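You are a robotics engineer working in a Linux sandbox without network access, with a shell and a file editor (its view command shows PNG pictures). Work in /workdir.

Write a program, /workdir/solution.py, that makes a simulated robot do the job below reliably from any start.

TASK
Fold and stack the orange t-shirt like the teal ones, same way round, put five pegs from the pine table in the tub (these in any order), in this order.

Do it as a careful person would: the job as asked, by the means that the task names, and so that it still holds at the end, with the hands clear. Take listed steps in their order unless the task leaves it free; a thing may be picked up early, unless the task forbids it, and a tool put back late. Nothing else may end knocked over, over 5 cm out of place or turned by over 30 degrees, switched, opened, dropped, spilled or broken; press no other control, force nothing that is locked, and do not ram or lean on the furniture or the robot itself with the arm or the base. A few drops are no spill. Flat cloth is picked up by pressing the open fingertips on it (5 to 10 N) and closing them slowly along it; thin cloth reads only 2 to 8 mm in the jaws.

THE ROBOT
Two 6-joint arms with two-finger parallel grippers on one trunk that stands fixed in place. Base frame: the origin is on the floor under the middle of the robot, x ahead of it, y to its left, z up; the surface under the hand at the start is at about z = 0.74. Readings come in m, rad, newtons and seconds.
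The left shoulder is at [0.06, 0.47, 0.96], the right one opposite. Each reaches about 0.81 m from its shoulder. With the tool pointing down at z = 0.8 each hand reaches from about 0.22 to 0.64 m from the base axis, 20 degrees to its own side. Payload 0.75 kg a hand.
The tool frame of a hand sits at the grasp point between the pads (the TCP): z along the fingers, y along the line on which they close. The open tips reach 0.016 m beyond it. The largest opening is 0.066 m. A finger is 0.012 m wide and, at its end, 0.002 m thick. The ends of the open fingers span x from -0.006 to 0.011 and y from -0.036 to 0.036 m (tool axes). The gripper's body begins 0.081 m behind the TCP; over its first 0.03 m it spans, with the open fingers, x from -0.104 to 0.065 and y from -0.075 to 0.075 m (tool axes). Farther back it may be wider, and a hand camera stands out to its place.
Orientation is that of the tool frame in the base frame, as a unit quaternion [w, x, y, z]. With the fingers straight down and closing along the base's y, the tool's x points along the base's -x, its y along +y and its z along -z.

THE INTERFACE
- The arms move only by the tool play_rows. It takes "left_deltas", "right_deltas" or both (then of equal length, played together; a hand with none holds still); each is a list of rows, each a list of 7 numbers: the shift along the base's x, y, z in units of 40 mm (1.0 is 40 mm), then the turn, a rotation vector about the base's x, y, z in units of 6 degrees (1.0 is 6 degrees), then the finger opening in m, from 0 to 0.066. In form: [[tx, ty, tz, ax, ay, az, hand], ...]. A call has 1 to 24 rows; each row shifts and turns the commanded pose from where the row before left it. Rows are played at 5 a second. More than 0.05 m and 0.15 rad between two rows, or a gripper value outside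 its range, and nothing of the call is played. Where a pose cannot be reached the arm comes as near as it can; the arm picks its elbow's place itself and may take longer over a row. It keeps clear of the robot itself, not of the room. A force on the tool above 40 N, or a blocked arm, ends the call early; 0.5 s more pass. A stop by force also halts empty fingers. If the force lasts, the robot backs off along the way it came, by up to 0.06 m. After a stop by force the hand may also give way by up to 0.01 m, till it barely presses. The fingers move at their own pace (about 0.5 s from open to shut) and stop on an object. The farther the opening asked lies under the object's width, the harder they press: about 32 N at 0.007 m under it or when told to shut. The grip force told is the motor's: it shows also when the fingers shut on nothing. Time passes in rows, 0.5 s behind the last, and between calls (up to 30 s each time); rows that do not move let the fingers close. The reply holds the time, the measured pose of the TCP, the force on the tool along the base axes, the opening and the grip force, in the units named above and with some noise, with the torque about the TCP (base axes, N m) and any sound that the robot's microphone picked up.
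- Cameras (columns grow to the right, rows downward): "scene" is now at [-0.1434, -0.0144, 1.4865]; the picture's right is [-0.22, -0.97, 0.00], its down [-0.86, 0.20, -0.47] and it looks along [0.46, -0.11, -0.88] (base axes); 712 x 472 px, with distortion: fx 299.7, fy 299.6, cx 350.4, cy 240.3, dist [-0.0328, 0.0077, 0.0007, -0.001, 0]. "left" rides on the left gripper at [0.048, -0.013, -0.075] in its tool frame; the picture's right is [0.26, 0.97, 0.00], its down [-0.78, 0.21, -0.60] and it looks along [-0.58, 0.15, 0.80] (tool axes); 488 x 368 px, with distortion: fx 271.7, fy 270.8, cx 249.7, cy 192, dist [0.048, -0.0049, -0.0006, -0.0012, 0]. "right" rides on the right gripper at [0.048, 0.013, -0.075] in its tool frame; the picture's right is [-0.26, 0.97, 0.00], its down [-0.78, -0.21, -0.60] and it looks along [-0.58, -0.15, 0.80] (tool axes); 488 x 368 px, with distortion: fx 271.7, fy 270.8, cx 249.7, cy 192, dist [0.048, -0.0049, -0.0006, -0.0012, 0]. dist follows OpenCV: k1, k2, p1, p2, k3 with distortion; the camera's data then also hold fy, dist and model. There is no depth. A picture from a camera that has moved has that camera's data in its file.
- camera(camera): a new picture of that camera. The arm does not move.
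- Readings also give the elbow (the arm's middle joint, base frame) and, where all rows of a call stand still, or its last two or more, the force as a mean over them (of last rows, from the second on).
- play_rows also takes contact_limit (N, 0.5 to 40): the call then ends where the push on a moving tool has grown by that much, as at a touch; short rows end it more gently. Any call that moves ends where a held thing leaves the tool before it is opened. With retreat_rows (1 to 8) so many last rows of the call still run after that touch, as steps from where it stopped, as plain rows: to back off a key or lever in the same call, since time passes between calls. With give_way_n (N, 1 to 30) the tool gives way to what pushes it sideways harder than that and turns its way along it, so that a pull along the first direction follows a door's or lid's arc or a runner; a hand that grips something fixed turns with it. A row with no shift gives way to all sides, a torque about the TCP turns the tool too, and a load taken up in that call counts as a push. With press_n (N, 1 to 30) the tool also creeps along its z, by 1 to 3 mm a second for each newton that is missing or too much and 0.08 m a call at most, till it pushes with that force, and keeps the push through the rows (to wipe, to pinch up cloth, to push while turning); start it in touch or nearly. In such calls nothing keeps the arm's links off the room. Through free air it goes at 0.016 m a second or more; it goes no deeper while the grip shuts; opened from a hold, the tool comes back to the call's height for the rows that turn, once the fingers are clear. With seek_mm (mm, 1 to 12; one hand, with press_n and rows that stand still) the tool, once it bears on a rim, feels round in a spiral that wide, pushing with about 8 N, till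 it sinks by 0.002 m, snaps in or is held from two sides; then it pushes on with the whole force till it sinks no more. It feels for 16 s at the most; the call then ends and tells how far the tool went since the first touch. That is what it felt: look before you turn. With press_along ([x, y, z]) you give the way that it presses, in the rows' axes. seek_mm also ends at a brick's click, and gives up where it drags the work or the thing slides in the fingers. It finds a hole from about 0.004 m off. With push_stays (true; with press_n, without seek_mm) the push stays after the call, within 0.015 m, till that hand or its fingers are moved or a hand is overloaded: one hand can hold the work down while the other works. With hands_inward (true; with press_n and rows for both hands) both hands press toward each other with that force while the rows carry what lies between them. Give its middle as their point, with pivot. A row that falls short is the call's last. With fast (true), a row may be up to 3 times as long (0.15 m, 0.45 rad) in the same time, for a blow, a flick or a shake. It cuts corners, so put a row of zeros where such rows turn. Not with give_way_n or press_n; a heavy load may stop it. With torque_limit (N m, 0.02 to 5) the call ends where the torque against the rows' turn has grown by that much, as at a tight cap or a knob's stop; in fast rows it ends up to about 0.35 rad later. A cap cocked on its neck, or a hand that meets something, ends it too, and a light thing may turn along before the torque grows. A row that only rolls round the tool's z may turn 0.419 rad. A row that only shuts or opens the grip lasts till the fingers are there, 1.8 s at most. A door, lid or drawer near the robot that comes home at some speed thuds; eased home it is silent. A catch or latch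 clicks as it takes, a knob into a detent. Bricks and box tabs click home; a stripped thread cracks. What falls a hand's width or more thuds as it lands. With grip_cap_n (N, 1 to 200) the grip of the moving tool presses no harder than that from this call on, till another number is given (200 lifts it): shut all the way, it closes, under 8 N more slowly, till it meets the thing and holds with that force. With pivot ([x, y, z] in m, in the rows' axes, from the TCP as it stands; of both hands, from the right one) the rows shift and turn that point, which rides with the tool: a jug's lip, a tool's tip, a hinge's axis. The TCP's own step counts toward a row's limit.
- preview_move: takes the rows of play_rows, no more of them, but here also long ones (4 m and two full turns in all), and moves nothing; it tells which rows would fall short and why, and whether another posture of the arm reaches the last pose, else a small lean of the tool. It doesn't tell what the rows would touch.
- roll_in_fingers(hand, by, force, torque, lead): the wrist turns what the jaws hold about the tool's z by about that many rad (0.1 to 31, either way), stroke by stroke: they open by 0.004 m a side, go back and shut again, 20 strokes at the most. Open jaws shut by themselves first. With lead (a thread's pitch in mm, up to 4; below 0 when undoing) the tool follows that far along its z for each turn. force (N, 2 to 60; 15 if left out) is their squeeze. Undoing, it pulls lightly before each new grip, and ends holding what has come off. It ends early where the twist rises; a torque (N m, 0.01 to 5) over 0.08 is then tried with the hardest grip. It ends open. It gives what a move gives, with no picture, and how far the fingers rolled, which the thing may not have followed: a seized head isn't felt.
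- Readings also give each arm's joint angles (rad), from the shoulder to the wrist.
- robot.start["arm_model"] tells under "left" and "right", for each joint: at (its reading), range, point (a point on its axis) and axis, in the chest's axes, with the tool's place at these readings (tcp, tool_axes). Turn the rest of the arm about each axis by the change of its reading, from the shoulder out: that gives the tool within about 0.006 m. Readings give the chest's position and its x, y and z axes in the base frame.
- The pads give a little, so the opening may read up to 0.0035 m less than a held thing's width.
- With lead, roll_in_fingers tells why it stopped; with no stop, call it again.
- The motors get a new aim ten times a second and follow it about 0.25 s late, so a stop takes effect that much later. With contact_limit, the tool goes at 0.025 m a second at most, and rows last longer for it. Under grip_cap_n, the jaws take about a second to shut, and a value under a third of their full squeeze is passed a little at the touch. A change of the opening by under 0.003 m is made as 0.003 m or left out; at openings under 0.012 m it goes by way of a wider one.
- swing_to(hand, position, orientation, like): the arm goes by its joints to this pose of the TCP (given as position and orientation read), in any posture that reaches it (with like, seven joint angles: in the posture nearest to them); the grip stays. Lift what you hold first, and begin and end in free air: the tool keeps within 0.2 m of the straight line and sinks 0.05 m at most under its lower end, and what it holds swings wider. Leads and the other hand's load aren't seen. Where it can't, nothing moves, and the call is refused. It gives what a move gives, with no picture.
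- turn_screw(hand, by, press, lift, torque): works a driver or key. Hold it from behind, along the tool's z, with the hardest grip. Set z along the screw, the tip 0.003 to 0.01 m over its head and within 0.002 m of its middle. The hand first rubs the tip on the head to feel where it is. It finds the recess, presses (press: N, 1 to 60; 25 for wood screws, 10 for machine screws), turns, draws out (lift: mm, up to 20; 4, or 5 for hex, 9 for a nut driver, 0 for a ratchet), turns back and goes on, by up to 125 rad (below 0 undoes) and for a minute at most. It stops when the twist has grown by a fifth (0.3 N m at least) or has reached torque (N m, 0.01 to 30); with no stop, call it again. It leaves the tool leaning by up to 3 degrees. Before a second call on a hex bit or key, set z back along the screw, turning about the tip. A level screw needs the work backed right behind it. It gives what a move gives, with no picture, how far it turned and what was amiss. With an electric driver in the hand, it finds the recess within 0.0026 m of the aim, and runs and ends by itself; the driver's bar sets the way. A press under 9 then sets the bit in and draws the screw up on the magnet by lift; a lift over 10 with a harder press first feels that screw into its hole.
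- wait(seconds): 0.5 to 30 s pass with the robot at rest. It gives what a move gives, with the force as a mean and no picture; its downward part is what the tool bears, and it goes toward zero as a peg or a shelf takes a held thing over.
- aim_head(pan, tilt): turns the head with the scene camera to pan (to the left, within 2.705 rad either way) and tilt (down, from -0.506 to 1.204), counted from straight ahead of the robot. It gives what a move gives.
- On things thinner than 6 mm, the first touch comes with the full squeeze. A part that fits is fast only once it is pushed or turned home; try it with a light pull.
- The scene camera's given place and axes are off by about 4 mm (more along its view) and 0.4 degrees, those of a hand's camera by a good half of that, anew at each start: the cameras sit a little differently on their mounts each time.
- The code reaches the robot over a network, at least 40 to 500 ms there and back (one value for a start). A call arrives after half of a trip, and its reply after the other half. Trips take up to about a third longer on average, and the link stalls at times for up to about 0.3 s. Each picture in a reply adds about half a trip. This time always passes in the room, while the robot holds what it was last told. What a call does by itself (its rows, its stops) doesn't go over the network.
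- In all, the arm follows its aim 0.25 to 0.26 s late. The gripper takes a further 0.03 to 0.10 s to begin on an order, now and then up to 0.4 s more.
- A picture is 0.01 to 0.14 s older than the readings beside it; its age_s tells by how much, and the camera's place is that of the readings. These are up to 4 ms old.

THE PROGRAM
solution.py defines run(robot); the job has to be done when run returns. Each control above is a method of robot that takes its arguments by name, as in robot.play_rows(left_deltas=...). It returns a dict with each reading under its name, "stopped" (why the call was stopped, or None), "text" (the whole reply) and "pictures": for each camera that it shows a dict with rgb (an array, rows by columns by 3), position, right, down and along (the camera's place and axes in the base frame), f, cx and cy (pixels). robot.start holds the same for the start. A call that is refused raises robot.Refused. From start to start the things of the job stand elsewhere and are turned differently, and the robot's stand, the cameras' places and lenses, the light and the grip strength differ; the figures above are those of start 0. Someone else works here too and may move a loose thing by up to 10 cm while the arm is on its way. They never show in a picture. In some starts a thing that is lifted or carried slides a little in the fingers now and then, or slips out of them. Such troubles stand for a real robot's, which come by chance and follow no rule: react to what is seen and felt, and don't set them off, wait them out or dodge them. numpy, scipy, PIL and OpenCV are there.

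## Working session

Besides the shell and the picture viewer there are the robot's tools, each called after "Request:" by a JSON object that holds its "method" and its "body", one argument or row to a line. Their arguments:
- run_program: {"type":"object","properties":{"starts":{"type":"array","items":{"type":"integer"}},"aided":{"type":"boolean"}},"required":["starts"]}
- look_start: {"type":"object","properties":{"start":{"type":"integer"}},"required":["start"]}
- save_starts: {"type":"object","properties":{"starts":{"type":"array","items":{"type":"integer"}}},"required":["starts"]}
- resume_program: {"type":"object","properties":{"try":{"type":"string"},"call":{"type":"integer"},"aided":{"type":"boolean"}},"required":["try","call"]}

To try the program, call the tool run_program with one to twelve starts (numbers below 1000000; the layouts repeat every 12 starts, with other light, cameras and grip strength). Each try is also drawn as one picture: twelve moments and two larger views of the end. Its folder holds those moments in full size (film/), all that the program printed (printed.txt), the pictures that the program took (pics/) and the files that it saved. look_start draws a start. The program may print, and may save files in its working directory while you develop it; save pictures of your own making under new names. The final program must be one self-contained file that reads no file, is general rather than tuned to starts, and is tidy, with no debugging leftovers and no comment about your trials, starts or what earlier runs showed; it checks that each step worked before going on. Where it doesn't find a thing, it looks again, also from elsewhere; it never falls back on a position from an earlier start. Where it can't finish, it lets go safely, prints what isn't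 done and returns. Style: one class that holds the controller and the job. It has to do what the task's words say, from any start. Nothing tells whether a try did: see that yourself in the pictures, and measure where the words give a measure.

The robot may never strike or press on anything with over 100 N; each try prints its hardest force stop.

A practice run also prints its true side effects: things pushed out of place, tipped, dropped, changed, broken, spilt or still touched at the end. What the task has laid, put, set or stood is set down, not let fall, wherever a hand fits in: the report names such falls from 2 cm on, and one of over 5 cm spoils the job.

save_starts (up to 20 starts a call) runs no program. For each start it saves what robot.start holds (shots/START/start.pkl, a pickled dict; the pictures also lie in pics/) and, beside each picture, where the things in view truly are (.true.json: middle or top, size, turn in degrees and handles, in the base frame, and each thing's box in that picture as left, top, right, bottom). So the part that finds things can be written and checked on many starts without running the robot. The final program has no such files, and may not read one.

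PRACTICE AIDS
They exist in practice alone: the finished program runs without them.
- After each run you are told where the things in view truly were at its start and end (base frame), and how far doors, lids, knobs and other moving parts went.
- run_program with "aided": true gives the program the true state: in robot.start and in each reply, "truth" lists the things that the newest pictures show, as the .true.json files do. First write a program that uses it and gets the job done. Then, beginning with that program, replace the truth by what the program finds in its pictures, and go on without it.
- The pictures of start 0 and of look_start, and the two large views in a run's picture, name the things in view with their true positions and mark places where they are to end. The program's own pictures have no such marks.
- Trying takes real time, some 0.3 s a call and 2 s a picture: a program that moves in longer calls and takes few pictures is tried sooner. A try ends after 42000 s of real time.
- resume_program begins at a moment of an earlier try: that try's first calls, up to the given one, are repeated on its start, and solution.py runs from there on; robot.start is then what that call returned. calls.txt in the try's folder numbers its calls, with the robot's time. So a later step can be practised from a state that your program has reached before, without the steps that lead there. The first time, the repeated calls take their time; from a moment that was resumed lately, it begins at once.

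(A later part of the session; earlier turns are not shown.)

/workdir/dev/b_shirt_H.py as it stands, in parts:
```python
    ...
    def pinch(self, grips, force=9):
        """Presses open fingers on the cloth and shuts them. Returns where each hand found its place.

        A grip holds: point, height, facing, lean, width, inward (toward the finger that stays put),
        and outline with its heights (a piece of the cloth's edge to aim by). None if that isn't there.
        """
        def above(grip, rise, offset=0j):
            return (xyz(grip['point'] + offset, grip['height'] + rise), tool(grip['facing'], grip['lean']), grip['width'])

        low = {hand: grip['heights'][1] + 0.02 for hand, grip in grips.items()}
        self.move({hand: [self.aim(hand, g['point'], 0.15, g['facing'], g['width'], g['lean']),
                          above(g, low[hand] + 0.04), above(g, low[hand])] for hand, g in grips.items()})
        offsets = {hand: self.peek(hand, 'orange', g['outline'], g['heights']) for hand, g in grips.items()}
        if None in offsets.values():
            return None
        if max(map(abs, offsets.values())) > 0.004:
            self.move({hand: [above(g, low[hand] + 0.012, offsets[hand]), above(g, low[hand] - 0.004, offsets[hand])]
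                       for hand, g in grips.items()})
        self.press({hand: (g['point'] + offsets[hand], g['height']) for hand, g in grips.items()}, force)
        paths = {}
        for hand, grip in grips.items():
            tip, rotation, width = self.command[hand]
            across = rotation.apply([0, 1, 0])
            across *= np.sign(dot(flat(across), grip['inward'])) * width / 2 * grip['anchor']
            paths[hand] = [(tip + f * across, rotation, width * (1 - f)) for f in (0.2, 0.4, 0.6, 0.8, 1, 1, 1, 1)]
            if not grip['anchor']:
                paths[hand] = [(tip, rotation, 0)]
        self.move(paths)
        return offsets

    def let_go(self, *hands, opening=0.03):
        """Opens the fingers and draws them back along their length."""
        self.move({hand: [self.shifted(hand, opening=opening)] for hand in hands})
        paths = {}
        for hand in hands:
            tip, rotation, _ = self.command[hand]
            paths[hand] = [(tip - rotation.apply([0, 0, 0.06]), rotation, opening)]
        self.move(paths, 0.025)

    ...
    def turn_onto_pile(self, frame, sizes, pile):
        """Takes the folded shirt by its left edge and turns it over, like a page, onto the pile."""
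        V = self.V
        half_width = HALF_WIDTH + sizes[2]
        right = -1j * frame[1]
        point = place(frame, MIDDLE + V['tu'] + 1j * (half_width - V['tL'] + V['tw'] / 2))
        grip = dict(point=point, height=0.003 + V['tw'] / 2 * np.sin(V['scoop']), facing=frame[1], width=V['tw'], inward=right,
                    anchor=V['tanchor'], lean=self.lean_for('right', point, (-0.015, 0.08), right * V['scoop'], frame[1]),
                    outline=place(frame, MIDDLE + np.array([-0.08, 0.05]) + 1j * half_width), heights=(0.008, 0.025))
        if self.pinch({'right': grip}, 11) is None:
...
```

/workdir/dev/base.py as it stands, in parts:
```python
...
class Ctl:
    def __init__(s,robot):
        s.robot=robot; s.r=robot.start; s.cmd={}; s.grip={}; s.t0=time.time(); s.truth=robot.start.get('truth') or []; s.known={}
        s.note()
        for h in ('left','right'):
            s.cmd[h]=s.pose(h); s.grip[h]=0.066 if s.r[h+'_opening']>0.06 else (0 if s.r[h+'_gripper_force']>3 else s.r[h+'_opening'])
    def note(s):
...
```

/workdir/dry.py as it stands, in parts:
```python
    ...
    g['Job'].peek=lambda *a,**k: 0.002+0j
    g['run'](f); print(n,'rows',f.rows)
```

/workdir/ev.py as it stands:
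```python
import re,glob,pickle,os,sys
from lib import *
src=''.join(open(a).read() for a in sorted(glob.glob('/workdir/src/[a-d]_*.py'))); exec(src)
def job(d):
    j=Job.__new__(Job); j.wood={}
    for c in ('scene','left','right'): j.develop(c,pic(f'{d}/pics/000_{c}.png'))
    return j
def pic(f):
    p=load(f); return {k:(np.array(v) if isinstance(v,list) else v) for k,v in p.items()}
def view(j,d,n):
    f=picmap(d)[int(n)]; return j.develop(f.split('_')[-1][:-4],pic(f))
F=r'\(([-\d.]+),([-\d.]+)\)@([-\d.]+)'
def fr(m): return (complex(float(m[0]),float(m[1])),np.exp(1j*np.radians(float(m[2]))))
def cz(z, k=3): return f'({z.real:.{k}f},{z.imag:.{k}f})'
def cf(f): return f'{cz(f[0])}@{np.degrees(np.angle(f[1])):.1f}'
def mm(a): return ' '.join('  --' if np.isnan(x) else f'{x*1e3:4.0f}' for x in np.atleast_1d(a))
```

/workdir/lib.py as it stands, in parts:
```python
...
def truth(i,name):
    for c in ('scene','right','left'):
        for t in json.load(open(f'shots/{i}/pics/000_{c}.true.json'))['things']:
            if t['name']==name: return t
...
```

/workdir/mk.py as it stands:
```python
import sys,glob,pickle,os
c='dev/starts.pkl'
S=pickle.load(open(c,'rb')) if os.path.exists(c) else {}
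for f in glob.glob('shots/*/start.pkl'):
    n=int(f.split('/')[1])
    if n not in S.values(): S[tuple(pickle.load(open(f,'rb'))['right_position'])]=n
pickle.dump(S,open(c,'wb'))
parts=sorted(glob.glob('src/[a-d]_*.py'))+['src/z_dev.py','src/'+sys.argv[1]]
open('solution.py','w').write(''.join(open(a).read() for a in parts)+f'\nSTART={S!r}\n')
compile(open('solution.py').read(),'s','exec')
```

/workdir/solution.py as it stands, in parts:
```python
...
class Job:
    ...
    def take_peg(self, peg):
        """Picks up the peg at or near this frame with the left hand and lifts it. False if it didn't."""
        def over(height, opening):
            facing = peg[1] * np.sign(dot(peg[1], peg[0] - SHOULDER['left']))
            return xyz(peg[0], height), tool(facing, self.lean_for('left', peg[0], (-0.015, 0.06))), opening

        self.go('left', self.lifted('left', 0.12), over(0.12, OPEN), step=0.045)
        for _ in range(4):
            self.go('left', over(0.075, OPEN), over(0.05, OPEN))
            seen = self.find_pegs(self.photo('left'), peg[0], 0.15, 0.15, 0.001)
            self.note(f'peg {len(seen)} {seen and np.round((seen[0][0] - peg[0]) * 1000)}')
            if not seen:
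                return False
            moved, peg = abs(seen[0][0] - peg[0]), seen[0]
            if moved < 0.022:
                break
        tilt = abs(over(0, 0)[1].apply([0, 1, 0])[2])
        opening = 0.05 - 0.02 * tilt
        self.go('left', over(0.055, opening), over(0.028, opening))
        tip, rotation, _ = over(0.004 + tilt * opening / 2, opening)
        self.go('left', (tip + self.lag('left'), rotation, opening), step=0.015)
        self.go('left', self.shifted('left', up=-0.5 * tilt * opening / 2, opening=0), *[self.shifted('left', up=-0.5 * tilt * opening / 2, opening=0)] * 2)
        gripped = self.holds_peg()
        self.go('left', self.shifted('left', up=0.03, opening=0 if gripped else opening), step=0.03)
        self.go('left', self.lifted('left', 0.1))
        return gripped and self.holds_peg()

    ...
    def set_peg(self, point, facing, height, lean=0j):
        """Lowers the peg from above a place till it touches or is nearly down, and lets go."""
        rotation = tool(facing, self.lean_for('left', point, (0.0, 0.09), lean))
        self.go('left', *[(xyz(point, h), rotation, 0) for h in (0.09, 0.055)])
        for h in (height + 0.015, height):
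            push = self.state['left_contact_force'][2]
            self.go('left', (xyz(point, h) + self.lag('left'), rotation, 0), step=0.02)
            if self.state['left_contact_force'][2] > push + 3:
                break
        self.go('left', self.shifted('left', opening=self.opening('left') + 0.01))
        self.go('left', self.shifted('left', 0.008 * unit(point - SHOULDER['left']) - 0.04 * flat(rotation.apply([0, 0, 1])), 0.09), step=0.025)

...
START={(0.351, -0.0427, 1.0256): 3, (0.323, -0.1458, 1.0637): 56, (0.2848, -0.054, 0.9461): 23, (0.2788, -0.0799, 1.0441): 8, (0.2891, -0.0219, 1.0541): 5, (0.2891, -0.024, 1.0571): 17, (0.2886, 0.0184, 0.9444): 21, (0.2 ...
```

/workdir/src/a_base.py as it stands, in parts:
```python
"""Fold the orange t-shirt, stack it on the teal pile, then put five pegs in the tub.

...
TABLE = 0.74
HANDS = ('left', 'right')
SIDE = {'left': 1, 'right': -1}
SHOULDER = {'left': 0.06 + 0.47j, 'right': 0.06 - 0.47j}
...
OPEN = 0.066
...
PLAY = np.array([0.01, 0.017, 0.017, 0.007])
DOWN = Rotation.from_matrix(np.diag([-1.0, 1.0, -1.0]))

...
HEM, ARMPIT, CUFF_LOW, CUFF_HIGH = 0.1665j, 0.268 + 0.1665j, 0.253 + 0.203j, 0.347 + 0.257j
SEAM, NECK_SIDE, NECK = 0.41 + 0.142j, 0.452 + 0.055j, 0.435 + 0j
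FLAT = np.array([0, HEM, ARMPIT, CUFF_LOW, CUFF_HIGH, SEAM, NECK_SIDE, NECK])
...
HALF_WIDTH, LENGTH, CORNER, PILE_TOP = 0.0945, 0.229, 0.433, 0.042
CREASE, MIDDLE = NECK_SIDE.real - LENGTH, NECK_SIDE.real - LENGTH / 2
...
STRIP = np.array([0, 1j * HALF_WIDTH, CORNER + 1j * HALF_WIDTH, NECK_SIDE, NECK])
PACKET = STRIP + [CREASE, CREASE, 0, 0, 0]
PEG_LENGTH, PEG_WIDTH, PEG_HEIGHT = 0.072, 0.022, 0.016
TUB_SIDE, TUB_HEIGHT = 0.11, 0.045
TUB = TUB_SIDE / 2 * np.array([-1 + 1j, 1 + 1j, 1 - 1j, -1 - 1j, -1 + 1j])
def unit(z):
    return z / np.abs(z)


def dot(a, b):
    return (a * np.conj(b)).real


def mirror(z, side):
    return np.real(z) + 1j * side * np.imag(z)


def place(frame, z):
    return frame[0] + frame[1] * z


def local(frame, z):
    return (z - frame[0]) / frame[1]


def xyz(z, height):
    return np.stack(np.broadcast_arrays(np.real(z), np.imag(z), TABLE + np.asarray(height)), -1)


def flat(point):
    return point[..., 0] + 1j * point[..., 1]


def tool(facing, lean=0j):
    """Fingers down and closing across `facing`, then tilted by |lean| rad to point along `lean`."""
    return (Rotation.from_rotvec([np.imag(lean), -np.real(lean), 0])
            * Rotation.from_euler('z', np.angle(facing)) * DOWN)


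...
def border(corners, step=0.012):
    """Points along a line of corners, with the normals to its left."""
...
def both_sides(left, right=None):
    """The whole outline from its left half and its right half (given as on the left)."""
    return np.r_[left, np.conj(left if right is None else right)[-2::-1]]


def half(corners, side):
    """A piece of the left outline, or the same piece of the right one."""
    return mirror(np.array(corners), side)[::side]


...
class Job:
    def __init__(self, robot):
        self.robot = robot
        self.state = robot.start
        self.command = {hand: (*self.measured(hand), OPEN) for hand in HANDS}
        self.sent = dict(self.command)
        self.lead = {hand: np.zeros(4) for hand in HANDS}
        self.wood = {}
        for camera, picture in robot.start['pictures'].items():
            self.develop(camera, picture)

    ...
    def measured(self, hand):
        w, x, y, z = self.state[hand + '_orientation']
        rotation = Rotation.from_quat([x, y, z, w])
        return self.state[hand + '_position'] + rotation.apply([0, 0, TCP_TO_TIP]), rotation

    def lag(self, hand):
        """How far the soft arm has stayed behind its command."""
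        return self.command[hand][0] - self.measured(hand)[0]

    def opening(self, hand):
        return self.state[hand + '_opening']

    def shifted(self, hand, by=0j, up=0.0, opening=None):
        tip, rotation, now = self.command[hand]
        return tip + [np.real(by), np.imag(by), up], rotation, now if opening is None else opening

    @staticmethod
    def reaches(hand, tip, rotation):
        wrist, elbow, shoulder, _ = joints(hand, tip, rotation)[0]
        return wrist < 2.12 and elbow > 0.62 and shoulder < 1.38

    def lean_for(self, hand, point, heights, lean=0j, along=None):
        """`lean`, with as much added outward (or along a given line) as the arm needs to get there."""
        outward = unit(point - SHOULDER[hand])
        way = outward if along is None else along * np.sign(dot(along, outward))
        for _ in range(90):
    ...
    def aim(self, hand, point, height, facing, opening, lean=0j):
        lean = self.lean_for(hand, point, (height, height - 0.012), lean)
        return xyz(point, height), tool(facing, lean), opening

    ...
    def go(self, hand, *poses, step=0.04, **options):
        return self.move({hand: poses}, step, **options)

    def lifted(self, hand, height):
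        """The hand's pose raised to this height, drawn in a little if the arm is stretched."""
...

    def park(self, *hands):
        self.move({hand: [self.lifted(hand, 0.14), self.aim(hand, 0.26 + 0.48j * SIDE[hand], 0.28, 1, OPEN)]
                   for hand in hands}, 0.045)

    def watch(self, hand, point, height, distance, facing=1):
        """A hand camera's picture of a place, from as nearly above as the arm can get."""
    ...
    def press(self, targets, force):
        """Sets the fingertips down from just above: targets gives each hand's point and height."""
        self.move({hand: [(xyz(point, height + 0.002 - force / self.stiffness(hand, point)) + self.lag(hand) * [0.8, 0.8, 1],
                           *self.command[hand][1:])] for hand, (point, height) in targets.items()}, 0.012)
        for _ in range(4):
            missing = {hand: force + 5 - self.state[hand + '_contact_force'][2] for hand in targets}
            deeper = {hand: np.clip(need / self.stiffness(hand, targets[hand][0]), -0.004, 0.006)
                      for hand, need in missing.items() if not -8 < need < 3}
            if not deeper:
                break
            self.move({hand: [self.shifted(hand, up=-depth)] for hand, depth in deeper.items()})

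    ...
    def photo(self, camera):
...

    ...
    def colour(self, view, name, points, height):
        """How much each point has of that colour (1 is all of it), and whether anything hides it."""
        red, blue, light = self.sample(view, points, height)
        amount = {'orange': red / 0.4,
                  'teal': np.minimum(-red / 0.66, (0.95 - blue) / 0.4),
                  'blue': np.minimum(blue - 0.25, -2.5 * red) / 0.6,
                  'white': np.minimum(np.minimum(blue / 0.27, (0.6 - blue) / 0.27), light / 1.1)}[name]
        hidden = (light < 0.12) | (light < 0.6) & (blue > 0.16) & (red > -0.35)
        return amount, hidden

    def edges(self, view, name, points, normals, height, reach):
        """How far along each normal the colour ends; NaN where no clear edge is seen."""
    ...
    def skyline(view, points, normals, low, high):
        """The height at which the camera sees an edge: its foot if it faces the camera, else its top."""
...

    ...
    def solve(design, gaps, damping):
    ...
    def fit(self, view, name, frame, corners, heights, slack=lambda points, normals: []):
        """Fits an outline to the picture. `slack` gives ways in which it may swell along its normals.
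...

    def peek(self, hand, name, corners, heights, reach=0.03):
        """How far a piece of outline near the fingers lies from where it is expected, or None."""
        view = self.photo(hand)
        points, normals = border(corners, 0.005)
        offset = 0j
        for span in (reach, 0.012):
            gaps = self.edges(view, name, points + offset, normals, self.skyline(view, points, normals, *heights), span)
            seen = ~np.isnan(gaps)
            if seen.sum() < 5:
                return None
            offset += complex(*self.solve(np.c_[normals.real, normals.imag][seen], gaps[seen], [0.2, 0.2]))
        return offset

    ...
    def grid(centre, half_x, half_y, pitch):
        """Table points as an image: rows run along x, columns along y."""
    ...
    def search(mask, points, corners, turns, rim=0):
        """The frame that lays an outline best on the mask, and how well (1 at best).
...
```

```bash
cd /workdir && cp src/b_shirt.py dev/b_shirt_v15.py && cp src/c_pegs.py dev/c_pegs_v15.py && cp src/a_base.py dev/a_base_v15.py && python3 - <<'E'
import re
p='src/a_base.py'; s=open(p).read()
s=s.replace("self.lag(hand) * [0.8, 0.8, 1]","self.lag(hand) * [0.35, 0.35, 1]")
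a=s.index("    def peek(self"); b=s.index("    @staticmethod\n    def grid")
s=s[:a]+'''    def offset(self, view, name, points, normals, heights, reach=0.03):
        """How far these points of an edge lie from where they are expected, and the normals of those seen."""
        offset = 0j
        for span in (reach, reach / 2, 0.01):
            gaps = self.edges(view, name, points + offset, normals, self.skyline(view, points, normals, *heights), span)
            seen = ~np.isnan(gaps)
            offset += complex(*self.solve(np.c_[normals.real, normals.imag][seen], gaps[seen], [0.2, 0.2]))
        return offset, normals[seen]

    def peek(self, hand, name, corners, heights):
        """How far a piece of outline near the fingers lies from where it is expected, or None."""
        offset, seen = self.offset(self.photo(hand), name, *border(corners, 0.005), heights)
        return offset if len(seen) >= 5 else None

'''+s[b:]
s=s.replace('''        hidden = (light < 0.12) | (light < 0.6) & (blue > 0.16) & (red > -0.35)
        return amount, hidden''','''        hidden = (light < 0.12) | (light < 0.6) & (blue > 0.16) & (red > -0.35)
        return amount, hidden | (name == 'white') & (blue > 0.6)''')
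s=s.replace('''        self.wood = {}
''','''        self.wood, self.gaze = {}, None
''')
s=s.replace('''DOWN = Rotation''','''# Where to look from: the head's pan and tilt, and places for the hands' cameras.
GAZES = ((-0.2, 0.92), (-0.55, 1.0), (0.25, 0.9))
LOOKOUTS = {'left': (0.3 + 0.15j, 0.3 + 0.4j, 0.6 + 0.3j), 'right': (0.42 - 0.2j, 0.42 - 0.55j)}
DOWN = Rotation''',1)
s+='''
    def survey(self, gaze=GAZES[0]):
        """A picture of the table with both hands out of the way."""
        self.park(*HANDS)
        if gaze != self.gaze:
            self.state, self.gaze = self.robot.aim_head(pan=gaze[0], tilt=gaze[1]), gaze
        return self.photo('scene')

    def locate(self, what, hand, finder, *details):
        """Looks from one place after another till the finder sees its thing. Gives the picture too."""
        for place_to_look in GAZES + LOOKOUTS[hand]:
            view = self.survey(place_to_look) if place_to_look in GAZES else self.watch(hand, place_to_look, 0, 0.45)
            found = finder(view, *details)
            if found:
                return view, found
        raise RuntimeError(f'{what} could not be found')
'''
s=s.replace('''        self.move({hand: [self.lifted(hand, 0.14), self.aim(hand, 0.26 + 0.48j * SIDE[hand], 0.28, 1, OPEN)]
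                   for hand in hands}, 0.045)''','''        rests = {hand: self.aim(hand, 0.26 + 0.48j * SIDE[hand], 0.28, 1, OPEN) for hand in hands}
        self.move({hand: [self.lifted(hand, 0.14), rest] for hand, rest in rests.items()
                   if not np.allclose(rest[0], self.command[hand][0])}, 0.045)''')
open(p,'w').write(s)
E
cat > src/b_shirt.py <<'E'

    # ------------------------------------------------------------------ cloth handling

    def pinch(self, grips, force):
        """Presses open fingers on the cloth and shuts them. Returns where each hand found its place.

        A grip holds: point, height, facing, lean, width, anchor (the way to the finger that stays put,
        or 0) and outline with its heights (a piece of the cloth's edge to aim by). Without that edge
        in view, or with no cloth in the jaws, the hands come away again and the result is None.
        """
        def above(grip, rise, offset=0j):
            return xyz(grip['point'] + offset, grip['height'] + rise), tool(grip['facing'], grip['lean']), grip['width']

        low = {hand: grip['heights'][1] + 0.02 for hand, grip in grips.items()}
        self.move({hand: [self.aim(hand, g['point'], 0.15, g['facing'], g['width'], g['lean']),
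                          above(g, low[hand] + 0.04), above(g, low[hand])] for hand, g in grips.items()})
        offsets = {hand: self.peek(hand, 'orange', g['outline'], g['heights']) for hand, g in grips.items()}
        if None in offsets.values():
            return None
        if max(map(abs, offsets.values())) > 0.004:
            self.move({hand: [above(g, low[hand] + 0.012, offsets[hand]), above(g, low[hand] - 0.004, offsets[hand])]
                       for hand, g in grips.items()})
        self.press({hand: (g['point'] + offsets[hand], g['height']) for hand, g in grips.items()}, force)
        paths = {}
        for hand, grip in grips.items():
            tip, rotation, width = self.command[hand]
            across = rotation.apply([0, width / 2, 0])
            across = np.r_[across[:2] * np.sign(dot(flat(across), grip['anchor'])), -abs(across[2])]
            paths[hand] = [(tip + f * across, rotation, width * (1 - f) * (width * (1 - f) > 0.0124))
                           for f in (0.16, 0.32, 0.48, 0.64, 0.8, 0.92, 1, 1)]
        self.move(paths)
        for way in self.V['regrip']:
            loose = [hand for hand in grips if self.state[hand + '_gripper_force'] < 12]
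            self.move({hand: [self.shifted(hand, opening=o) for o in (0.0035 if way == 'c' else self.opening(hand) + 0.0032, 0, 0)] for hand in loose})
        self.move({hand: [self.shifted(hand, up=0.004 - self.lag(hand)[2])] * 2 for hand in grips})
        if self.holds_cloth(*grips):
            return offsets
        self.let_go(*grips)
        return None

    def holds_cloth(self, *hands):
        return min(map(self.opening, hands)) > 0.0008

    def let_go(self, *hands, opening=0.03):
        """Opens the fingers and draws them back along their length."""
        self.move({hand: [self.shifted(hand, opening=opening)] for hand in hands})
        paths = {}
        for hand in hands:
            tip, rotation, _ = self.command[hand]
            paths[hand] = [(tip - rotation.apply([0, 0, 0.06]), rotation, opening)]
        self.move(paths, 0.025)

    def slide(self, hand, start, goal, facing, width, height, force):
        """Drags something over the table with the fingertips."""
        lean = self.lean_for(hand, max(start, goal, key=lambda z: abs(z - SHOULDER[hand])), (height - 0.02, 0.06))
        self.go(hand, self.aim(hand, start, 0.12, facing, width, lean),
                *[(xyz(start, height + rise), tool(facing, lean), width) for rise in (0.07, 0.035)])
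        self.press({hand: (start, height)}, force)
        self.go(hand, self.shifted(hand, goal - flat(self.command[hand][0])), step=0.015)
        self.go(hand, self.lifted(hand, 0.07))

    # ------------------------------------------------------------------ finding the shirts

    def find(self, view, name, corners, heights, slack, near=None):
        """The frame and the swelling of an outline, sought on the whole table or near a frame; or None."""
        if near is None:
            turns, points = np.arange(-48, 49, 6), self.grid(0.52 - 0.15j, 0.36, 0.7, 0.006)
        else:
            middle = place(near, (corners.real.min() + corners.real.max()) / 2)
            turns, points = np.degrees(np.angle(near[1])) + np.arange(-28, 29, 4), self.grid(middle, 0.3, 0.3, 0.006)
        frame, cover = self.search(self.mask(view, name, points, np.mean(heights)), points, corners, np.radians(turns))
        frame, sizes, match = self.fit(view, name, frame, corners, heights, slack)
        self.note(f'find {cover:.2f} {match:.2f}')
        return (frame, sizes) if cover > 0.4 and match > 0.25 else None

    def find_shirt(self, view, folded):
        """The shirt, of which the sides in `folded` are folded in."""
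        def slack(points, normals):
            fold = np.any([normals.imag * side > 0.99 for side in (0, *folded)], axis=0)
            return [fold, fold * (1 - points.real / CORNER), (normals.real < -0.99) & (len(folded) == 2)]

        halves = [STRIP if side in folded else FLAT for side in (1, -1)]
        return self.find(view, 'orange', both_sides(*halves), (0.003, 0.008 if folded else 0.004), slack)

    def find_packet(self, view, near, base=0.0):
        return self.find(view, 'orange', both_sides(PACKET), (base + 0.008, base + 0.02), packet_slack, near)

    def find_pile(self, view, near=None):
        return self.find(view, 'teal', both_sides(PACKET), (0.008, 0.034), packet_slack, near)

    def see_shirt(self, folded):
        view, (frame, sizes) = self.locate('the orange shirt', 'right', self.find_shirt, folded)
        return view, frame, sizes

    # ------------------------------------------------------------------ folding the sides

    def shift_shirt(self, frame, goal):
        """Slides the shirt by its two ends, first by the one that pulls the other."""
        for at, pivot in ((0.1, 0.38), (0.36, 0.08))[::-1 if local(frame, goal[0]).real > 0.005 else 1]:
            start, target = place(frame, at), place(goal, at)
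            direction = unit((target - place(frame, pivot)) / (at - pivot))
            if abs(target - start) > 0.012:
                self.slide('right', start, target, frame[1] * 1j, 0.02, 0.005, 4)
                frame = (target - direction * at, direction)

    def edge_grip(self, frame, side, edge, inward, outline):
        """A grip just inside an edge of one side; the edge is given as if on the left."""
        V = self.V
        inward = frame[1] * mirror(inward, side)
        point, facing = place(frame, mirror(edge, side)) + inward * (V['w'] / 2 + V['in']), inward * 1j * side
        return dict(point=point, height=0.002, facing=facing, width=V['w'], anchor=inward, heights=(0.003, 0.003),
                    lean=self.lean_for('right', point, (-0.015, 0.06), along=facing), outline=place(frame, half(outline, side)))

    def cuff_grip(self, frame, side):
        return self.edge_grip(frame, side, (CUFF_LOW + CUFF_HIGH) / 2, 0.5 - 0.866j, [0.2 + HEM, ARMPIT, CUFF_LOW, CUFF_HIGH])

    def stray_grip(self, view, frame, side):
        """A grip on cloth that still lies well outside the fold of that side, or None."""
        points = self.grid(0.23 + 1j * (HALF_WIDTH + 0.1), 0.23, 0.1, 0.004)
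        outside = 0.004 * (self.mask(view, 'orange', place(frame, mirror(points, side)), 0.01) > 0).sum(axis=1)
        k = 6 + np.argmax(np.convolve(outside, np.ones(13), 'valid'))
        edge = points[k - 6:k + 7:3, 0] + 1j * outside[k - 6:k + 7:3]
        self.note(f'stray {side} u={edge[2].real:.2f} {outside[k - 3:k + 4].mean():.3f}')
        return self.edge_grip(frame, side, edge[2], -1j, edge) if outside[k - 3:k + 4].mean() > 0.035 else None

    def lay_over(self, frame, side, grip, force):
        """Pinches an edge and lays it across that side's fold. False if it got no hold."""
        V = self.V
        offsets = self.pinch({'right': grip}, force)
        if offsets is None:
            return False
        held = local(frame, grip['point'] + grip['anchor'] * grip['width'] / 2)
        goal = place(frame, np.conj(held) + 2j * side * V['line'] + V['du']) + offsets['right']
        start, over = flat(self.command['right'][0]), -1j * side * frame[1]
        top, end = V['H'][side > 0] * min(1, 0.4 + abs(goal - start) / 0.3), V['end'][side > 0]
        turn = np.angle(frame[1] ** 2 / grip['facing'] ** 2)
        if not self.go('right', (xyz(start, 0.018), self.command['right'][1], 0)) or not self.holds_cloth('right'):
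            self.let_go('right')
            return False
        path = []
        for f in (0.05, 0.12, 0.2, 0.3, 0.42, 0.55, 0.7, 0.85, 1):
            point = start + (goal - start) * f + frame[1] * V['bow'][side > 0] * np.sin(np.pi * f)
            height = np.interp(f, [0, 0.12, 0.3, 0.55, 1], [0.018, 0.8 * top, top, top, end])
            path.append(self.aim('right', point, height, grip['facing'] * np.exp(1j * turn * f), 0,
                                 grip['lean'] * (1 - f) - over * V['lean'] * f))
        if not self.go('right', *path, step=0.047):
            self.let_go('right')
            return True
        self.go('right', self.shifted('right', up=0.5 * np.clip(self.lag('right')[2], -0.012, 0.012), opening=V['ro']))
        sweep = V['sweep'] * over * np.exp(1j * side * V['sdir'])
        facing, height = grip['facing'] * np.exp(1j * turn), self.command['right'][0][2] - TABLE
        self.go('right', self.aim('right', goal + sweep, height + 0.002, facing, V['ro'], -over * V['lean']), step=0.02)
        self.go('right', self.aim('right', goal + 1.2 * sweep, height + 0.045, facing, 0.02, -over * V['lean']), step=0.025)
        return True

    def fold_side(self, side, folded):
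        """Folds one more side in, and then whatever is left lying outside its fold."""
        _, frame, _ = self.see_shirt(folded)
        goal = frame
        while abs(self.cuff_grip(goal, side)['point'] - SHOULDER['right']) > 0.685 and abs(goal[0] - frame[0]) < 0.2:
            goal = (goal[0] - (0.005 if goal[0].real > 0.235 else 0.005j), goal[1])
        if abs(goal[0] - frame[0]) > 0.018:
            self.shift_shirt(frame, goal)
            _, frame, _ = self.see_shirt(folded)
            self.note('slid', frame, goal)
        grip = self.cuff_grip(frame, side)
        for attempt in range(4):
            if self.lay_over(frame, side, grip, 9 + attempt):
                folded = folded | {side}
            view, frame, _ = self.see_shirt(folded)
            self.note('side', frame)
            grip = self.stray_grip(view, frame, side) if side in folded else self.cuff_grip(frame, side)
            if grip is None:
                return
        raise RuntimeError('a side of the shirt would not stay folded in')

    # ------------------------------------------------------------------ folding the hem up

    def hem_place(self, frame):
        """The nearest frame at which the left hand reaches both the hem and the place where it is laid."""
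        origin, direction = frame
        origin += direction * max(0, self.V['x0'] - origin.real)
        for _ in range(60):
            laid = origin + direction * ((self.V['collar'] - origin.real) / direction.real - 0.045 + 0.07j)
            if abs(origin + direction * (0.03 + 0.07j) - SHOULDER['left']) < 0.645 and abs(laid - SHOULDER['left']) < 0.675:
                break
            origin += 0.005j
        return origin, direction

    def hem_grip(self, frame, sizes, hand, inset):
        V, side, (wide, taper, longer) = self.V, SIDE[hand], sizes
        inward, corner = -1j * side * frame[1], -np.clip(longer, -0.02, 0.01) + 1j * (HALF_WIDTH + wide + taper)
        point = place(frame, mirror(corner + inset, side)) + inward * (V['hL'] - V['hw'] / 2)
        lean = self.lean_for(hand, point, (-0.01, 0.07), 0.44 * inward, along=inward)
        return dict(point=point, height=0.002 + V['hw'] / 2 * np.sin(abs(lean)), facing=frame[1], width=V['hw'], anchor=0j, lean=lean,
                    heights=(0.005, 0.01), outline=place(frame, half([corner.real + 0.02j, corner, corner + 0.07], side)))

    def fold_hem(self):
        """Both hands take the hem, draw the shirt nearer by it and lay it on the shoulders."""
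        V = self.V
        for attempt in range(4):
            view, frame, sizes = self.see_shirt({1, -1})
            goal = self.hem_place(frame)
            if abs(goal[0] - frame[0]) > 0.015:
                self.shift_shirt(frame, goal)
                view, frame, sizes = self.see_shirt({1, -1})
            self.note('strip', frame, goal)
            grips = {hand: self.hem_grip(frame, sizes, hand, V['hu'] + 0.005 * attempt * (1 - 1j)) for hand in HANDS}
            offsets = self.pinch(grips, 9 + attempt)
            if offsets is not None:
                if self.move({hand: [self.shifted(hand, 0.01 * frame[1], 0.03)] for hand in HANDS}, 0.02) and self.holds_cloth(*HANDS):
                    break
                self.let_go(*HANDS)
        else:
            raise RuntimeError('the hem could not be gripped')
        held = {hand: local(frame, grip['point'] + offsets[hand]).imag for hand, grip in grips.items()}

        def carry(*stops):
            """A stop holds the place along the shirt, the height and how far the fingers point inward."""
            return self.move({hand: [(tip + np.clip(self.lag(hand), -0.02, 0.02) * V['comp'], rotation, 0) for tip, rotation, _ in (
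                self.aim(hand, place(frame, u + 1j * held[hand]), height, frame[1], 0, -1j * SIDE[hand] * frame[1] * lean)
                for u, height, lean in stops)] for hand in HANDS}, 0.03)

        points, normals = border(both_sides(STRIP[1:] + [0.33 + 1j * sizes[0], 1j * sizes[0], 0, 0]), 0.005)
        points, normals = place(frame, points), frame[1] * normals
        points += normals * self.edges(view, 'orange', points, normals, 0.006, 0.025)
        known = ~np.isnan(points)
        back = (V['hx'] - frame[0].real) / frame[1].real
        drawn = frame[1] * min(0, back + V['collar'] - V['hx'] - NECK.real)
        kept = carry((max(back, 0.01), 0.13, 0.55)) and carry((back, V['top'], V['tl']))
        drift, seen = self.offset(self.photo('scene'), 'orange', points[known] + drawn, normals[known], (0.006, 0.006), 0.04)
        self.note('top', (frame[0] + drawn, frame[1]), drift / frame[1], seen / frame[1])
        frame = (frame[0] + drawn + drift * (len(seen) >= 5), frame[1])
        kept = kept and carry((0.215, 0.175, 0.5), (0.295, 0.12, 0.42), (0.35, 0.065, 0.38)) and carry((V['ue'], 0.03, 0.38))
        self.let_go(*HANDS, opening=0.025)
        if not kept:
            print('The hem slipped before it was laid down.')
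        return frame

    # ------------------------------------------------------------------ stacking

    def route(self, start, heading, pile, end):
        """The crease's way, straight on and then round to the right onto the pile from behind.

        The shirt follows the hand like a trailer. Gives places, headings and the distances gone.
        """
        V = self.V
        radius, trail = V['R'], 0.125
        first = start + heading * (V['run'] - trail - 1j * radius)
        for straight in np.arange(V['straight'], 0.055, -0.01):
            second = end + pile[1] * (trail + straight + 1j * radius)
            if abs(second - SHOULDER['right']) + np.hypot(radius, trail) < 0.67:
                break
        across = unit(second - first)
        away = heading * (across / heading) ** np.linspace(0, 1, 20)
        home = across * (-pile[1] / across) ** np.linspace(0, 1, 20)
        points = np.r_[start, first + away * (trail + 1j * radius), second + home * (trail + 1j * radius), end]
        return points, np.r_[heading, away, home, -pile[1]], np.r_[0, np.cumsum(np.abs(np.diff(points)))]

    def stack(self, frame):
        """Draws the folded shirt by its crease over itself, so that the collar comes up, and onto the pile."""
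        V = self.V
        for attempt in range(3):
            view, (frame, sizes) = self.locate('the folded shirt', 'right', self.find_packet, frame)
            pile = (self.find_pile(view) or self.locate('the teal pile', 'right', self.find_pile)[1])[0]
            self.note('packet', frame, pile)
            crease = CREASE - sizes[1]
            point = place(frame, crease + V['cL'] - V['cw'] / 2 + 0.005 * attempt)
            grip = dict(point=point, height=0.004, facing=1j * frame[1], width=V['cw'], anchor=0j, heights=(0.008, 0.025),
                        lean=self.lean_for('right', point, (-0.015, 0.08)), outline=place(frame, crease + np.array([-0.06j, 0.06j])))
            if self.pinch({'right': grip}, 10 + attempt):
                if self.go('right', self.lifted('right', 0.025), step=0.02) and self.holds_cloth('right'):
                    break
                self.let_go('right')
        else:
            raise RuntimeError('the folded shirt could not be gripped')
        points, headings, gone = self.route(flat(self.command['right'][0]), frame[1], pile, place(pile, crease + V['eu']))
        total, (flip, turn, climb), run = gone[-1], V['uh'], V['run']

        def pose(d):
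            heading = unit(np.interp(d, gone, headings))
            height = np.interp(d, [0, 0.03, 0.06, 0.12, run - 0.04, run + 0.06, total - 0.48, total - 0.36, total - 0.12, total],
                               [0.025, 0.055, 0.075, flip, flip, turn, turn, climb, climb, V['eh']])
            return self.aim('right', np.interp(d, gone, points), height, 1j * heading, 0, -heading * np.interp(d, [total - 0.3, total], [0, V['el']]))

        stages = [0, run, gone[21], total - 0.13, total - 0.025, total]
        for a, b in zip(stages, stages[1:]):
            self.go('right', *map(pose, np.linspace(a, b, int((b - a) / 0.03) + 2)[1:]), step=0.047)
            self.note('carry')
        self.let_go('right', opening=0.035)
        view = self.survey()
        self.find_packet(view, pile, PILE_TOP)
        self.note('end', pile)

    def shirt(self):
        self.fold_side(-1, set())
        self.fold_side(1, {-1})
        self.stack(self.fold_hem())
E
cat > src/c_pegs.py <<'E'

    # ------------------------------------------------------------------ the pegs

    def find_pegs(self, view, tub, centre=0.52 + 0.1j, half_x=0.36, half_y=0.75, pitch=0.002):
        """The frames of the pegs outside the tub that the picture shows around a place, the nearest first."""
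        points = self.grid(centre, half_x, half_y, pitch)
        mask = (self.mask(view, 'blue', points, PEG_HEIGHT * 0.6) > 0).astype(np.uint8)
        mask = cv2.morphologyEx(mask, cv2.MORPH_CLOSE, np.ones((int(0.006 / pitch),) * 2))
        count, labels = cv2.connectedComponents(mask)
        pegs = []
        for blob in (points[labels == k] for k in range(1, count)):
            at = local(tub, blob.mean())
            if not 0.0004 < len(blob) * pitch ** 2 < 0.007 or max(abs(at.real), abs(at.imag)) < 0.065:
                continue
            direction = np.sqrt(unit(((blob - blob.mean()) ** 2).sum()))
            low, high = np.percentile(local((blob.mean(), direction), blob).real, [1, 99])
            if high - low > 0.4 * PEG_LENGTH:
                pegs.append((blob.mean() + direction * (low + high) / 2, direction))
        return sorted(pegs, key=lambda peg: abs(peg[0] - centre))

    def find_tub(self, view):
        points = self.grid(0.5 + 0.2j, 0.36, 0.5, 0.005)
        mask = self.mask(view, 'white', points, TUB_HEIGHT / 2)
        mask[self.mask(view, 'blue', points, TUB_HEIGHT / 2) > 0] = 0.5
        frame, cover = self.search(mask, points, 1.15 * TUB, np.radians(np.arange(0, 90, 10)), 6)
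        frame, _, match = self.fit(view, 'white', frame, TUB, (0.0, TUB_HEIGHT))
        self.note(f'scene tub {frame[0]:.3f} {cover:.2f} {match:.2f}')
        return frame if match > 0.55 else None

    def holds_peg(self):
        return self.command['left'][2] == 0 and 0.005 < self.opening('left') < 0.03

    def take_peg(self, peg, tub):
        """Picks up the peg at or near this frame with the left hand and lifts it. False if it didn't."""
        def over(height, opening):
            facing = peg[1] * np.sign(dot(peg[1], peg[0] - SHOULDER['left']))
            return xyz(peg[0], height), tool(facing, self.lean_for('left', peg[0], (-0.015, 0.06))), opening

        self.go('left', self.lifted('left', 0.12), over(0.12, OPEN), step=0.045)
        for _ in range(4):
            self.go('left', over(0.075, OPEN), over(0.05, OPEN))
            seen = self.find_pegs(self.photo('left'), tub, peg[0], 0.15, 0.15, 0.001)
            self.note(f'peg {len(seen)} {seen and np.round((seen[0][0] - peg[0]) * 1000)}')
            if not seen:
                return False
            moved, peg = abs(seen[0][0] - peg[0]), seen[0]
            if moved < 0.022:
                break
        tilt, outward = abs(over(0, 0)[1].apply([0, 1, 0])[2]), unit(peg[0] - SHOULDER['left'])
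        if tilt > 0.4:
            self.slide('left', peg[0] + 0.04 * outward, SHOULDER['left'] + 0.62 * outward, outward, 0.03, 0.004, 0)
            return False
        opening = 0.05 - 0.02 * tilt
        self.go('left', over(0.055, opening), over(0.028, opening))
        tip, rotation, _ = over(0.004 + tilt * opening / 2, opening)
        self.go('left', (tip + self.lag('left') * [0.4, 0.4, 1], rotation, opening), step=0.015)
        self.go('left', *[self.shifted('left', up=-tilt * opening / 4, opening=0)] * 3)
        gripped = self.holds_peg()
        self.go('left', self.shifted('left', opening=0 if gripped else opening))
        self.go('left', self.shifted('left', up=0.03), self.lifted('left', 0.09))
        return gripped and self.holds_peg()

    def set_peg(self, point, facing, height, lean=0j):
        """Lowers the peg from above a place till it touches or is nearly down, and lets go."""
        rotation = tool(facing, self.lean_for('left', point, (0.0, 0.09), lean))
        if not self.go('left', *[(xyz(point, h), rotation, 0) for h in (0.09, 0.055)]):
            return False
        for h in (height + 0.015, height):
            push = self.state['left_contact_force'][2]
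            self.go('left', (xyz(point, h) + self.lag('left') * [0.5, 0.5, 1], rotation, 0), step=0.02)
            if self.state['stopped'] or self.state['left_contact_force'][2] > max(push, 4) + 3:
                break
        self.go('left', self.shifted('left', opening=self.opening('left') + 0.01))
        self.go('left', self.shifted('left', 0.008 * unit(point - SHOULDER['left']) - 0.04 * flat(rotation.apply([0, 0, 1])), 0.09), step=0.025)
        return True

    def store_peg(self, tub, count):
        """Sets the held peg into the tub beside or on those that are there. False if it didn't."""
        slot, height = ((0.026, 0.014), (0.002, 0.014), (-0.016, 0.018), (0.02, 0.028), (-0.002, 0.028))[count]
        for attempt in range(3):
            outward = tub[1] * 1j ** round(np.angle((tub[0] - SHOULDER['left']) / tub[1]) / (np.pi / 2))
            facing = max(1j * outward, -1j * outward, key=lambda way: dot(way, tub[0] - SHOULDER['left']))
            self.go('left', self.aim('left', tub[0] + 0.035 * facing, 0.1, facing, 0, 0.25 * outward), step=0.045)
            if not self.holds_peg():
                return False
            offset, seen = self.offset(self.photo('left'), 'white', *border(place((tub[0], facing), TUB[:4]), 0.005), (0.0, TUB_HEIGHT), 0.035)
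            ahead = (dot(seen, facing) > 0.7).sum()
            self.note(f'tub {np.round(offset * 1000)} {ahead} {len(seen) - ahead}')
            if count == 0: self.find_tub(self.photo('scene'))
            sure = min(ahead, len(seen) - ahead) >= 5
            if (sure or attempt) and self.set_peg(tub[0] + offset * sure + outward * slot, facing, height, 0.25 * outward * (slot > 0.01)):
                return True
            self.go('left', self.lifted('left', 0.1), self.aim('left', 0.3 + 0.5j, 0.1, 1, 0), step=0.045)
            tub = self.find_tub(self.photo('scene')) or tub
        raise RuntimeError('a peg could not be set into the tub')

    def pegs(self):
        count, left = 0, None
        for _ in range(14):
            view, tub = self.locate('the tub', 'left', self.find_tub)
            loose = self.find_pegs(view, tub)
            if left is not None and len(loose) > left:
                count -= any(abs(peg[0] - tub[0]) < 0.15 for peg in loose)
            if count == 5:
                return
            loose = loose or self.locate('one more peg', 'left', self.find_pegs, tub)[1]
            stored = self.take_peg(min(loose, key=lambda peg: abs(peg[0] - SHOULDER['left'])), tub) and self.store_peg(tub, count)
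            count, left = count + stored, len(loose) - 1 if stored else None
        raise RuntimeError(f'only {count} pegs are in the tub')

    # ------------------------------------------------------------------ the job

    def put_down(self):
        """Lowers whatever the hands still hold and lets go of it."""
        for hand in HANDS:
            if self.command[hand][2] == 0:
                self.go(hand, self.shifted(hand, up=TABLE + 0.015 - self.command[hand][0][2]), step=0.01, contact_limit=10)
                self.let_go(hand)

    def run(self):
        for name, step in (('folding and stacking the shirt', self.shirt), ('putting five pegs in the tub', self.pegs)):
            try:
                step()
            except (RuntimeError, self.robot.Refused) as trouble:
                print(f'Not done: {name}; {trouble}.')
                self.put_down()
        self.park(*HANDS)
E
cat > src/z_dev.py <<'E'


import time
LOG = open('log.txt', 'w')
def say(*a): print(*a, file=LOG, flush=True)
def cz(z, k=3): return f'({z.real:.{k}f},{z.imag:.{k}f})'
def cf(f): return f'{cz(f[0])}@{np.degrees(np.angle(f[1])):.1f}'
class Budget(BaseException): pass
class Spy:
    def __init__(s, robot): s.robot, s.start, s.Refused, s.n, s.truth, s.t0 = robot, robot.start, robot.Refused, 0, {}, time.time()
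    def __getattr__(s, name):
        def call(*a, **k):
            if name != 'preview_move': s.n += 1
            if s.n > 480 or time.time() - s.t0 > 4500: raise Budget()
            r = getattr(s.robot, name)(*a, **k)
            for t in r.get('truth') or []:
                s.truth[t['name'] + ('2' if t['name'].startswith('folded') and t['centre'][2] > 0.76 else '')] = t
            return r
        return call
class Dev(Job):
    V = {}
    def move(s, paths, step=0.04, **o):
        import sys
        ok = super().move(paths, step, **o); f = sys._getframe(1)
        while f.f_code.co_name in ('go', 'carry', '<lambda>'): f = f.f_back
        for h in paths:
            r = s.state; z = s.measured(h)[1].apply([0, 0, 1])
            say(f"{f.f_code.co_name:9.9s} #{s.robot.n} t={r['time_s']:.0f}/{time.time()-s.robot.t0:.0f} {h[0]} tip={np.round(s.measured(h)[0]-[0,0,TABLE],3).tolist()} lag={np.round(s.lag(h)*1e3).astype(int).tolist()} L={np.degrees(np.arccos(min(1, -z[2]))):.0f} F={np.round(r[h+'_contact_force']).astype(int).tolist()} o={r[h+'_opening']*1e3:.1f} g={r[h+'_gripper_force']:.0f} {r['stopped'] or ''}".replace(', ', ','))
        for l in s.state['text'].split('\n') if paths else ():
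            if 'short' in l or 'sound' in l or 'heard' in l: say('   !!', l[:200])
        return ok
    def offset(s, view, name, points, normals, *a, **k):
        e, seen = super().offset(view, name, points, normals, *a, **k); N = np.c_[seen.real, seen.imag]
        say('   PEEK', f'#{s.robot.n}', view['camera'], name, len(points), np.round(np.linalg.eigvalsh(N.T @ N)).astype(int).tolist(), cz(e * 1e3, 1)); return e, seen
    def find(s, view, name, *a, **k):
        r = super().find(view, name, *a, **k)
        say('   FIND', f'#{s.robot.n}', view['camera'], name, *((cf(r[0]), 'mid', cz(place(r[0], MIDDLE)), np.round(r[1] * 1e3).tolist()) if r else ['None']), s.q); return r
    def note(s, tag, frame=None, *more):
        if tag.startswith('find'): s.q = tag[5:]; return
        if tag == 'carry':
            say('   SNAP carry', s.robot.n + 1); s.photo('scene'); frame = s.pile
        if frame is None: say('   NOTE', f'#{s.robot.n}', tag); return
        if tag in ('slid', 'strip'): say('   GOAL', cf(more[0]))
        if tag == 'top': say('   SNAP', tag, s.robot.n, cf(frame), 'drift', cz(more[0] * 1e3, 0))
        t = s.robot.truth.get('orange t-shirt')
        uv = lambda p: cz(local(frame, complex(*p[:2])))[:-1] + f',{p[2]-TABLE:.3f})'
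        if t: say('   SHIRT', tag, 'own', *map(uv, t['own_corners']), 'neck', uv(t['neck']), f"top {t['top_z']-TABLE:.3f} mid", uv(t['centre']))
        if tag in ('end', 'packet') and t: say('   CORNERS', tag, *map(uv, t['corners']))
        if tag == 'end':
            for k, t in s.robot.truth.items():
                if k.startswith('folded'): say('   PILE', uv(t['centre']), round(t['yaw'] + 90 - np.degrees(np.angle(frame[1])), 1))
            s.find_packet(s.watch('right', place(frame, MIDDLE), PILE_TOP, 0.38, frame[1]), frame, PILE_TOP)
        if tag in ('strip', 'packet'):
            s.watch('right', place(frame, MIDDLE if tag == 'packet' else 0.21), 0.01, 0.46 if tag == 'strip' else 0.36, frame[1])
            say('   SNAP', tag, s.robot.n, cf(frame))
        if tag == 'strip': s.park('right')
        if tag == 'packet':
            s.pile = pile = more[0]; s.find_pile(s.watch('right', place(pile, MIDDLE), PILE_TOP, 0.38, pile[1]), pile)
def run(robot):
    n = START.get(tuple(robot.start['right_position']))
    job = Dev(Spy(robot)); job.V = variant(n); say(n, job.V); job.V = {**BASE, **job.V}
    try: getattr(job, job.V.get('only', 'run'))()
    except Budget: say('BUDGET')
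E
cat > src/v16.py <<'E'
BASE = {'w': 0.036, 'in': 0.0, **dict(line=0.096, du=0.016, H=(0.055, 0.06), bow=(0, -0.012), end=(0.02, 0.028), lean=0.61, ro=0.012, sweep=0.05, sdir=0.3,
        regrip='bb', hw=0.05, hL=0.035, hu=0.012, collar=0.49, hx=0.2, top=0.228, tl=0.84, ue=0.39, x0=0.245, comp=1,
        cL=0.035, cw=0.05, run=0.35, R=0.11, straight=0.16, uh=(0.1, 0.07, 0.105), eu=0.02, eh=0.066, el=0.35)}
def variant(n):
    k = n % 12; V = {}
    if k % 2: V.update(regrip='cb')
    if k % 4 >= 2: V.update(ro=0.008)
    V.update(uh=[(0.1, 0.09, 0.11), (0.085, 0.06, 0.1), (0.1, 0.06, 0.09)][k % 3])
    if k >= 6: V.update(el=0.7, eh=0.06)
    return V
E
python3 mk.py v16.py && python3 dry.py 0,3,9 2>&1 | tail -20
```

```text
Not done: folding and stacking the shirt; a side of the shirt would not stay folded in.
   reach left [0.764 0.237 0.784] 0.592 go set_peg
   reach left [0.763 0.235 0.779] 0.593 go set_peg
   reach left [0.768 0.249 0.764] 0.594 go set_peg
   reach left [0.768 0.249 0.764] 0.594 go set_peg
0 rows 632
Not done: folding and stacking the shirt; a side of the shirt would not stay folded in.
Not done: putting five pegs in the tub; only 0 pegs are in the tub.
3 rows 784
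   reach right [0.29  0.004 1.049] 0.604 park survey
Not done: folding and stacking the shirt; a side of the shirt would not stay folded in.
Not done: putting five pegs in the tub; only 0 pegs are in the tub.
9 rows 604
```

```bash
cd /workdir && python3 - <<'E'
s=open('dry.py').read()
s=s.replace("    g['run'](f)","""    J=g['Job']; sg=J.stray_grip; cnt=[0]
    def stray(self,*a):
        cnt[0]+=1; return sg(self,*a) if cnt[0]==1 else None
    J.stray_grip=stray; J.find_packet=lambda self,view,near,base=0: (near,np.zeros(2))
    fp=J.find_pile; J.find_pile=lambda self,view,near=None: fp(self,view) or ((0.1-0.55j,1),np.zeros(2))
    J.find_tub=lambda self,view: (0.74+0.27j,np.exp(0.1j))
    g['run'](f)""")
open('dry.py','w').write(s)
E
python3 dry.py 0,3,4,8 2>&1 | uniq -w 14 -c | tail -20; grep "^stack\|^fold_hem\|stray" /tmp/log.txt | cut -c1-80
```

```text
      1 Not done: folding and stacking the shirt; the orange shirt could not be found.
      1 0 rows 665
      1 Not done: folding and stacking the shirt; the orange shirt could not be found.
      1 Not done: putting five pegs in the tub; only 0 pegs are in the tub.
      1 3 rows 788
      1 Not done: folding and stacking the shirt; the orange shirt could not be found.
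      1 4 rows 613
      1 Not done: folding and stacking the shirt; the orange shirt could not be found.
      1 8 rows 717
   NOTE #22 stray -1 u=0.08 0.056
```

```bash
cd /workdir && cat > /tmp/t.py <<'E'
import sys; sys.path.insert(0,'/workdir')
from ev import *
for pre in ('015','014'):
  for n in range(12):
    d=f'runs/{pre}_start{n}'; L=open(d+'/log.txt').read(); j=job(d); out=[]
    j.V=dict(w=.036); j.V['in']=0; j.note=lambda t: out.append(t.replace('find ','').replace('stray ',''))
    ks=re.findall(r'FIND #(\d+) scene orange.*\n +SHIRT side',L)
    for k,side,fo in zip(ks,(-1,1),({-1},{-1,1})):
        v=view(j,d,k); r=j.find_shirt(v,fo); j.stray_grip(v,r[0],side); out.append(mm(r[1])+' |')
    print(pre,n,*out)
E
python3 /tmp/t.py
```

```text
015 0 0.87 0.79 -1 u=0.40 0.000    1  -14    0 | 0.72 0.79 1 u=0.39 0.002   -5   -8  -24 |
015 1 0.94 0.80 -1 u=0.03 0.036   21   12    0 | 0.92 0.80 1 u=0.21 0.013   11  -10   -5 |
015 2 0.92 0.79 -1 u=0.04 0.020   -2   19    0 | 0.72 0.91 1 u=0.39 0.006   -0  -16  -19 |
015 3 0.92 0.94 -1 u=0.03 0.016   -3   18    0 | 0.68 0.88 1 u=0.02 0.000   -2  -14  -22 |
015 4 0.93 0.82 -1 u=0.03 0.008    4    0    0 | 0.81 0.72 1 u=0.08 0.004   -1    0    0 |
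015 5 0.88 0.79 -1 u=0.38 0.012   10   -9    0 | 0.86 0.68 1 u=0.04 0.036  -13   53  -18 |
015 6 0.90 0.75 -1 u=0.04 0.019  -10   26    0 | 0.82 0.94 1 u=0.05 0.008   -5   11  -23 |
015 7 0.86 0.77 -1 u=0.40 0.000    0  -11    0 | 0.74 0.89 1 u=0.32 0.000   -4   -4  -24 |
015 8 0.95 0.82 -1 u=0.39 0.016   12   -0    0 | 0.91 0.80 1 u=0.04 0.012   -4   13  -14 |
015 9 0.86 0.70 -1 u=0.05 0.016  -25   45    0 | 0.83 0.71 1 u=0.08 0.004   -8   13    0 |
015 10 0.89 0.90 -1 u=0.04 0.012   -7   18    0 | 0.80 0.91 1 u=0.17 0.004    2   -8  -20 |
015 11 0.92 0.87 -1 u=0.34 0.007    3    1    0 | 0.85 0.84 1 u=0.05 0.028  -13   44  -21 |
014 0 0.87 0.80 -1 u=0.39 0.005    5  -20    0 | 0.77 0.85 1 u=0.38 0.008    4  -21  -18 |
014 1 0.95 0.79 -1 u=0.39 0.032   28  -11    0 | 0.92 0.82 1 u=0.40 0.019   16  -19   -9 |
014 2 0.88 0.79 -1 u=0.39 0.011    7   -9    0 | 0.69 0.91 1 u=0.38 0.002   -2  -14  -20 |
014 3 0.86 0.82 -1 u=0.38 0.012   12  -30    0 | 0.71 0.93 1 u=0.02 0.000   -3   -8  -23 |
014 4 0.90 0.71 -1 u=0.06 0.041   11  -34    0 | 0.86 0.72 1 u=0.04 0.030  -14   50  -15 |
014 5 0.90 0.71 -1 u=0.06 0.048   12  -22    0 | 0.91 0.71 1 u=0.31 0.008    7  -10    0 |
014 6 0.85 0.69 -1 u=0.07 0.035    1  -27    0 | 0.76 0.64 1 u=0.06 0.016   -9   22  -32 |
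014 7 0.83 0.77 -1 u=0.02 0.000   -2  -17    0 | 0.67 0.91 1 u=0.02 0.000   -4  -13  -23 |
014 8 0.94 0.81 -1 u=0.37 0.016   15  -14    0 | 0.88 0.84 1 u=0.34 0.008    5  -12   -9 |
014 9 0.85 0.77 -1 u=0.40 0.007    5  -18    0 | 0.86 0.60 1 u=0.06 0.040   15   26    0 |
014 10 0.92 0.90 -1 u=0.39 0.020   18  -21    0 | 0.82 0.91 1 u=0.19 0.004    3  -10  -17 |
014 11 0.87 0.83 -1 u=0.38 0.012    7  -18    0 | 0.74 0.93 1 u=0.38 0.008    5  -24  -15 |
```

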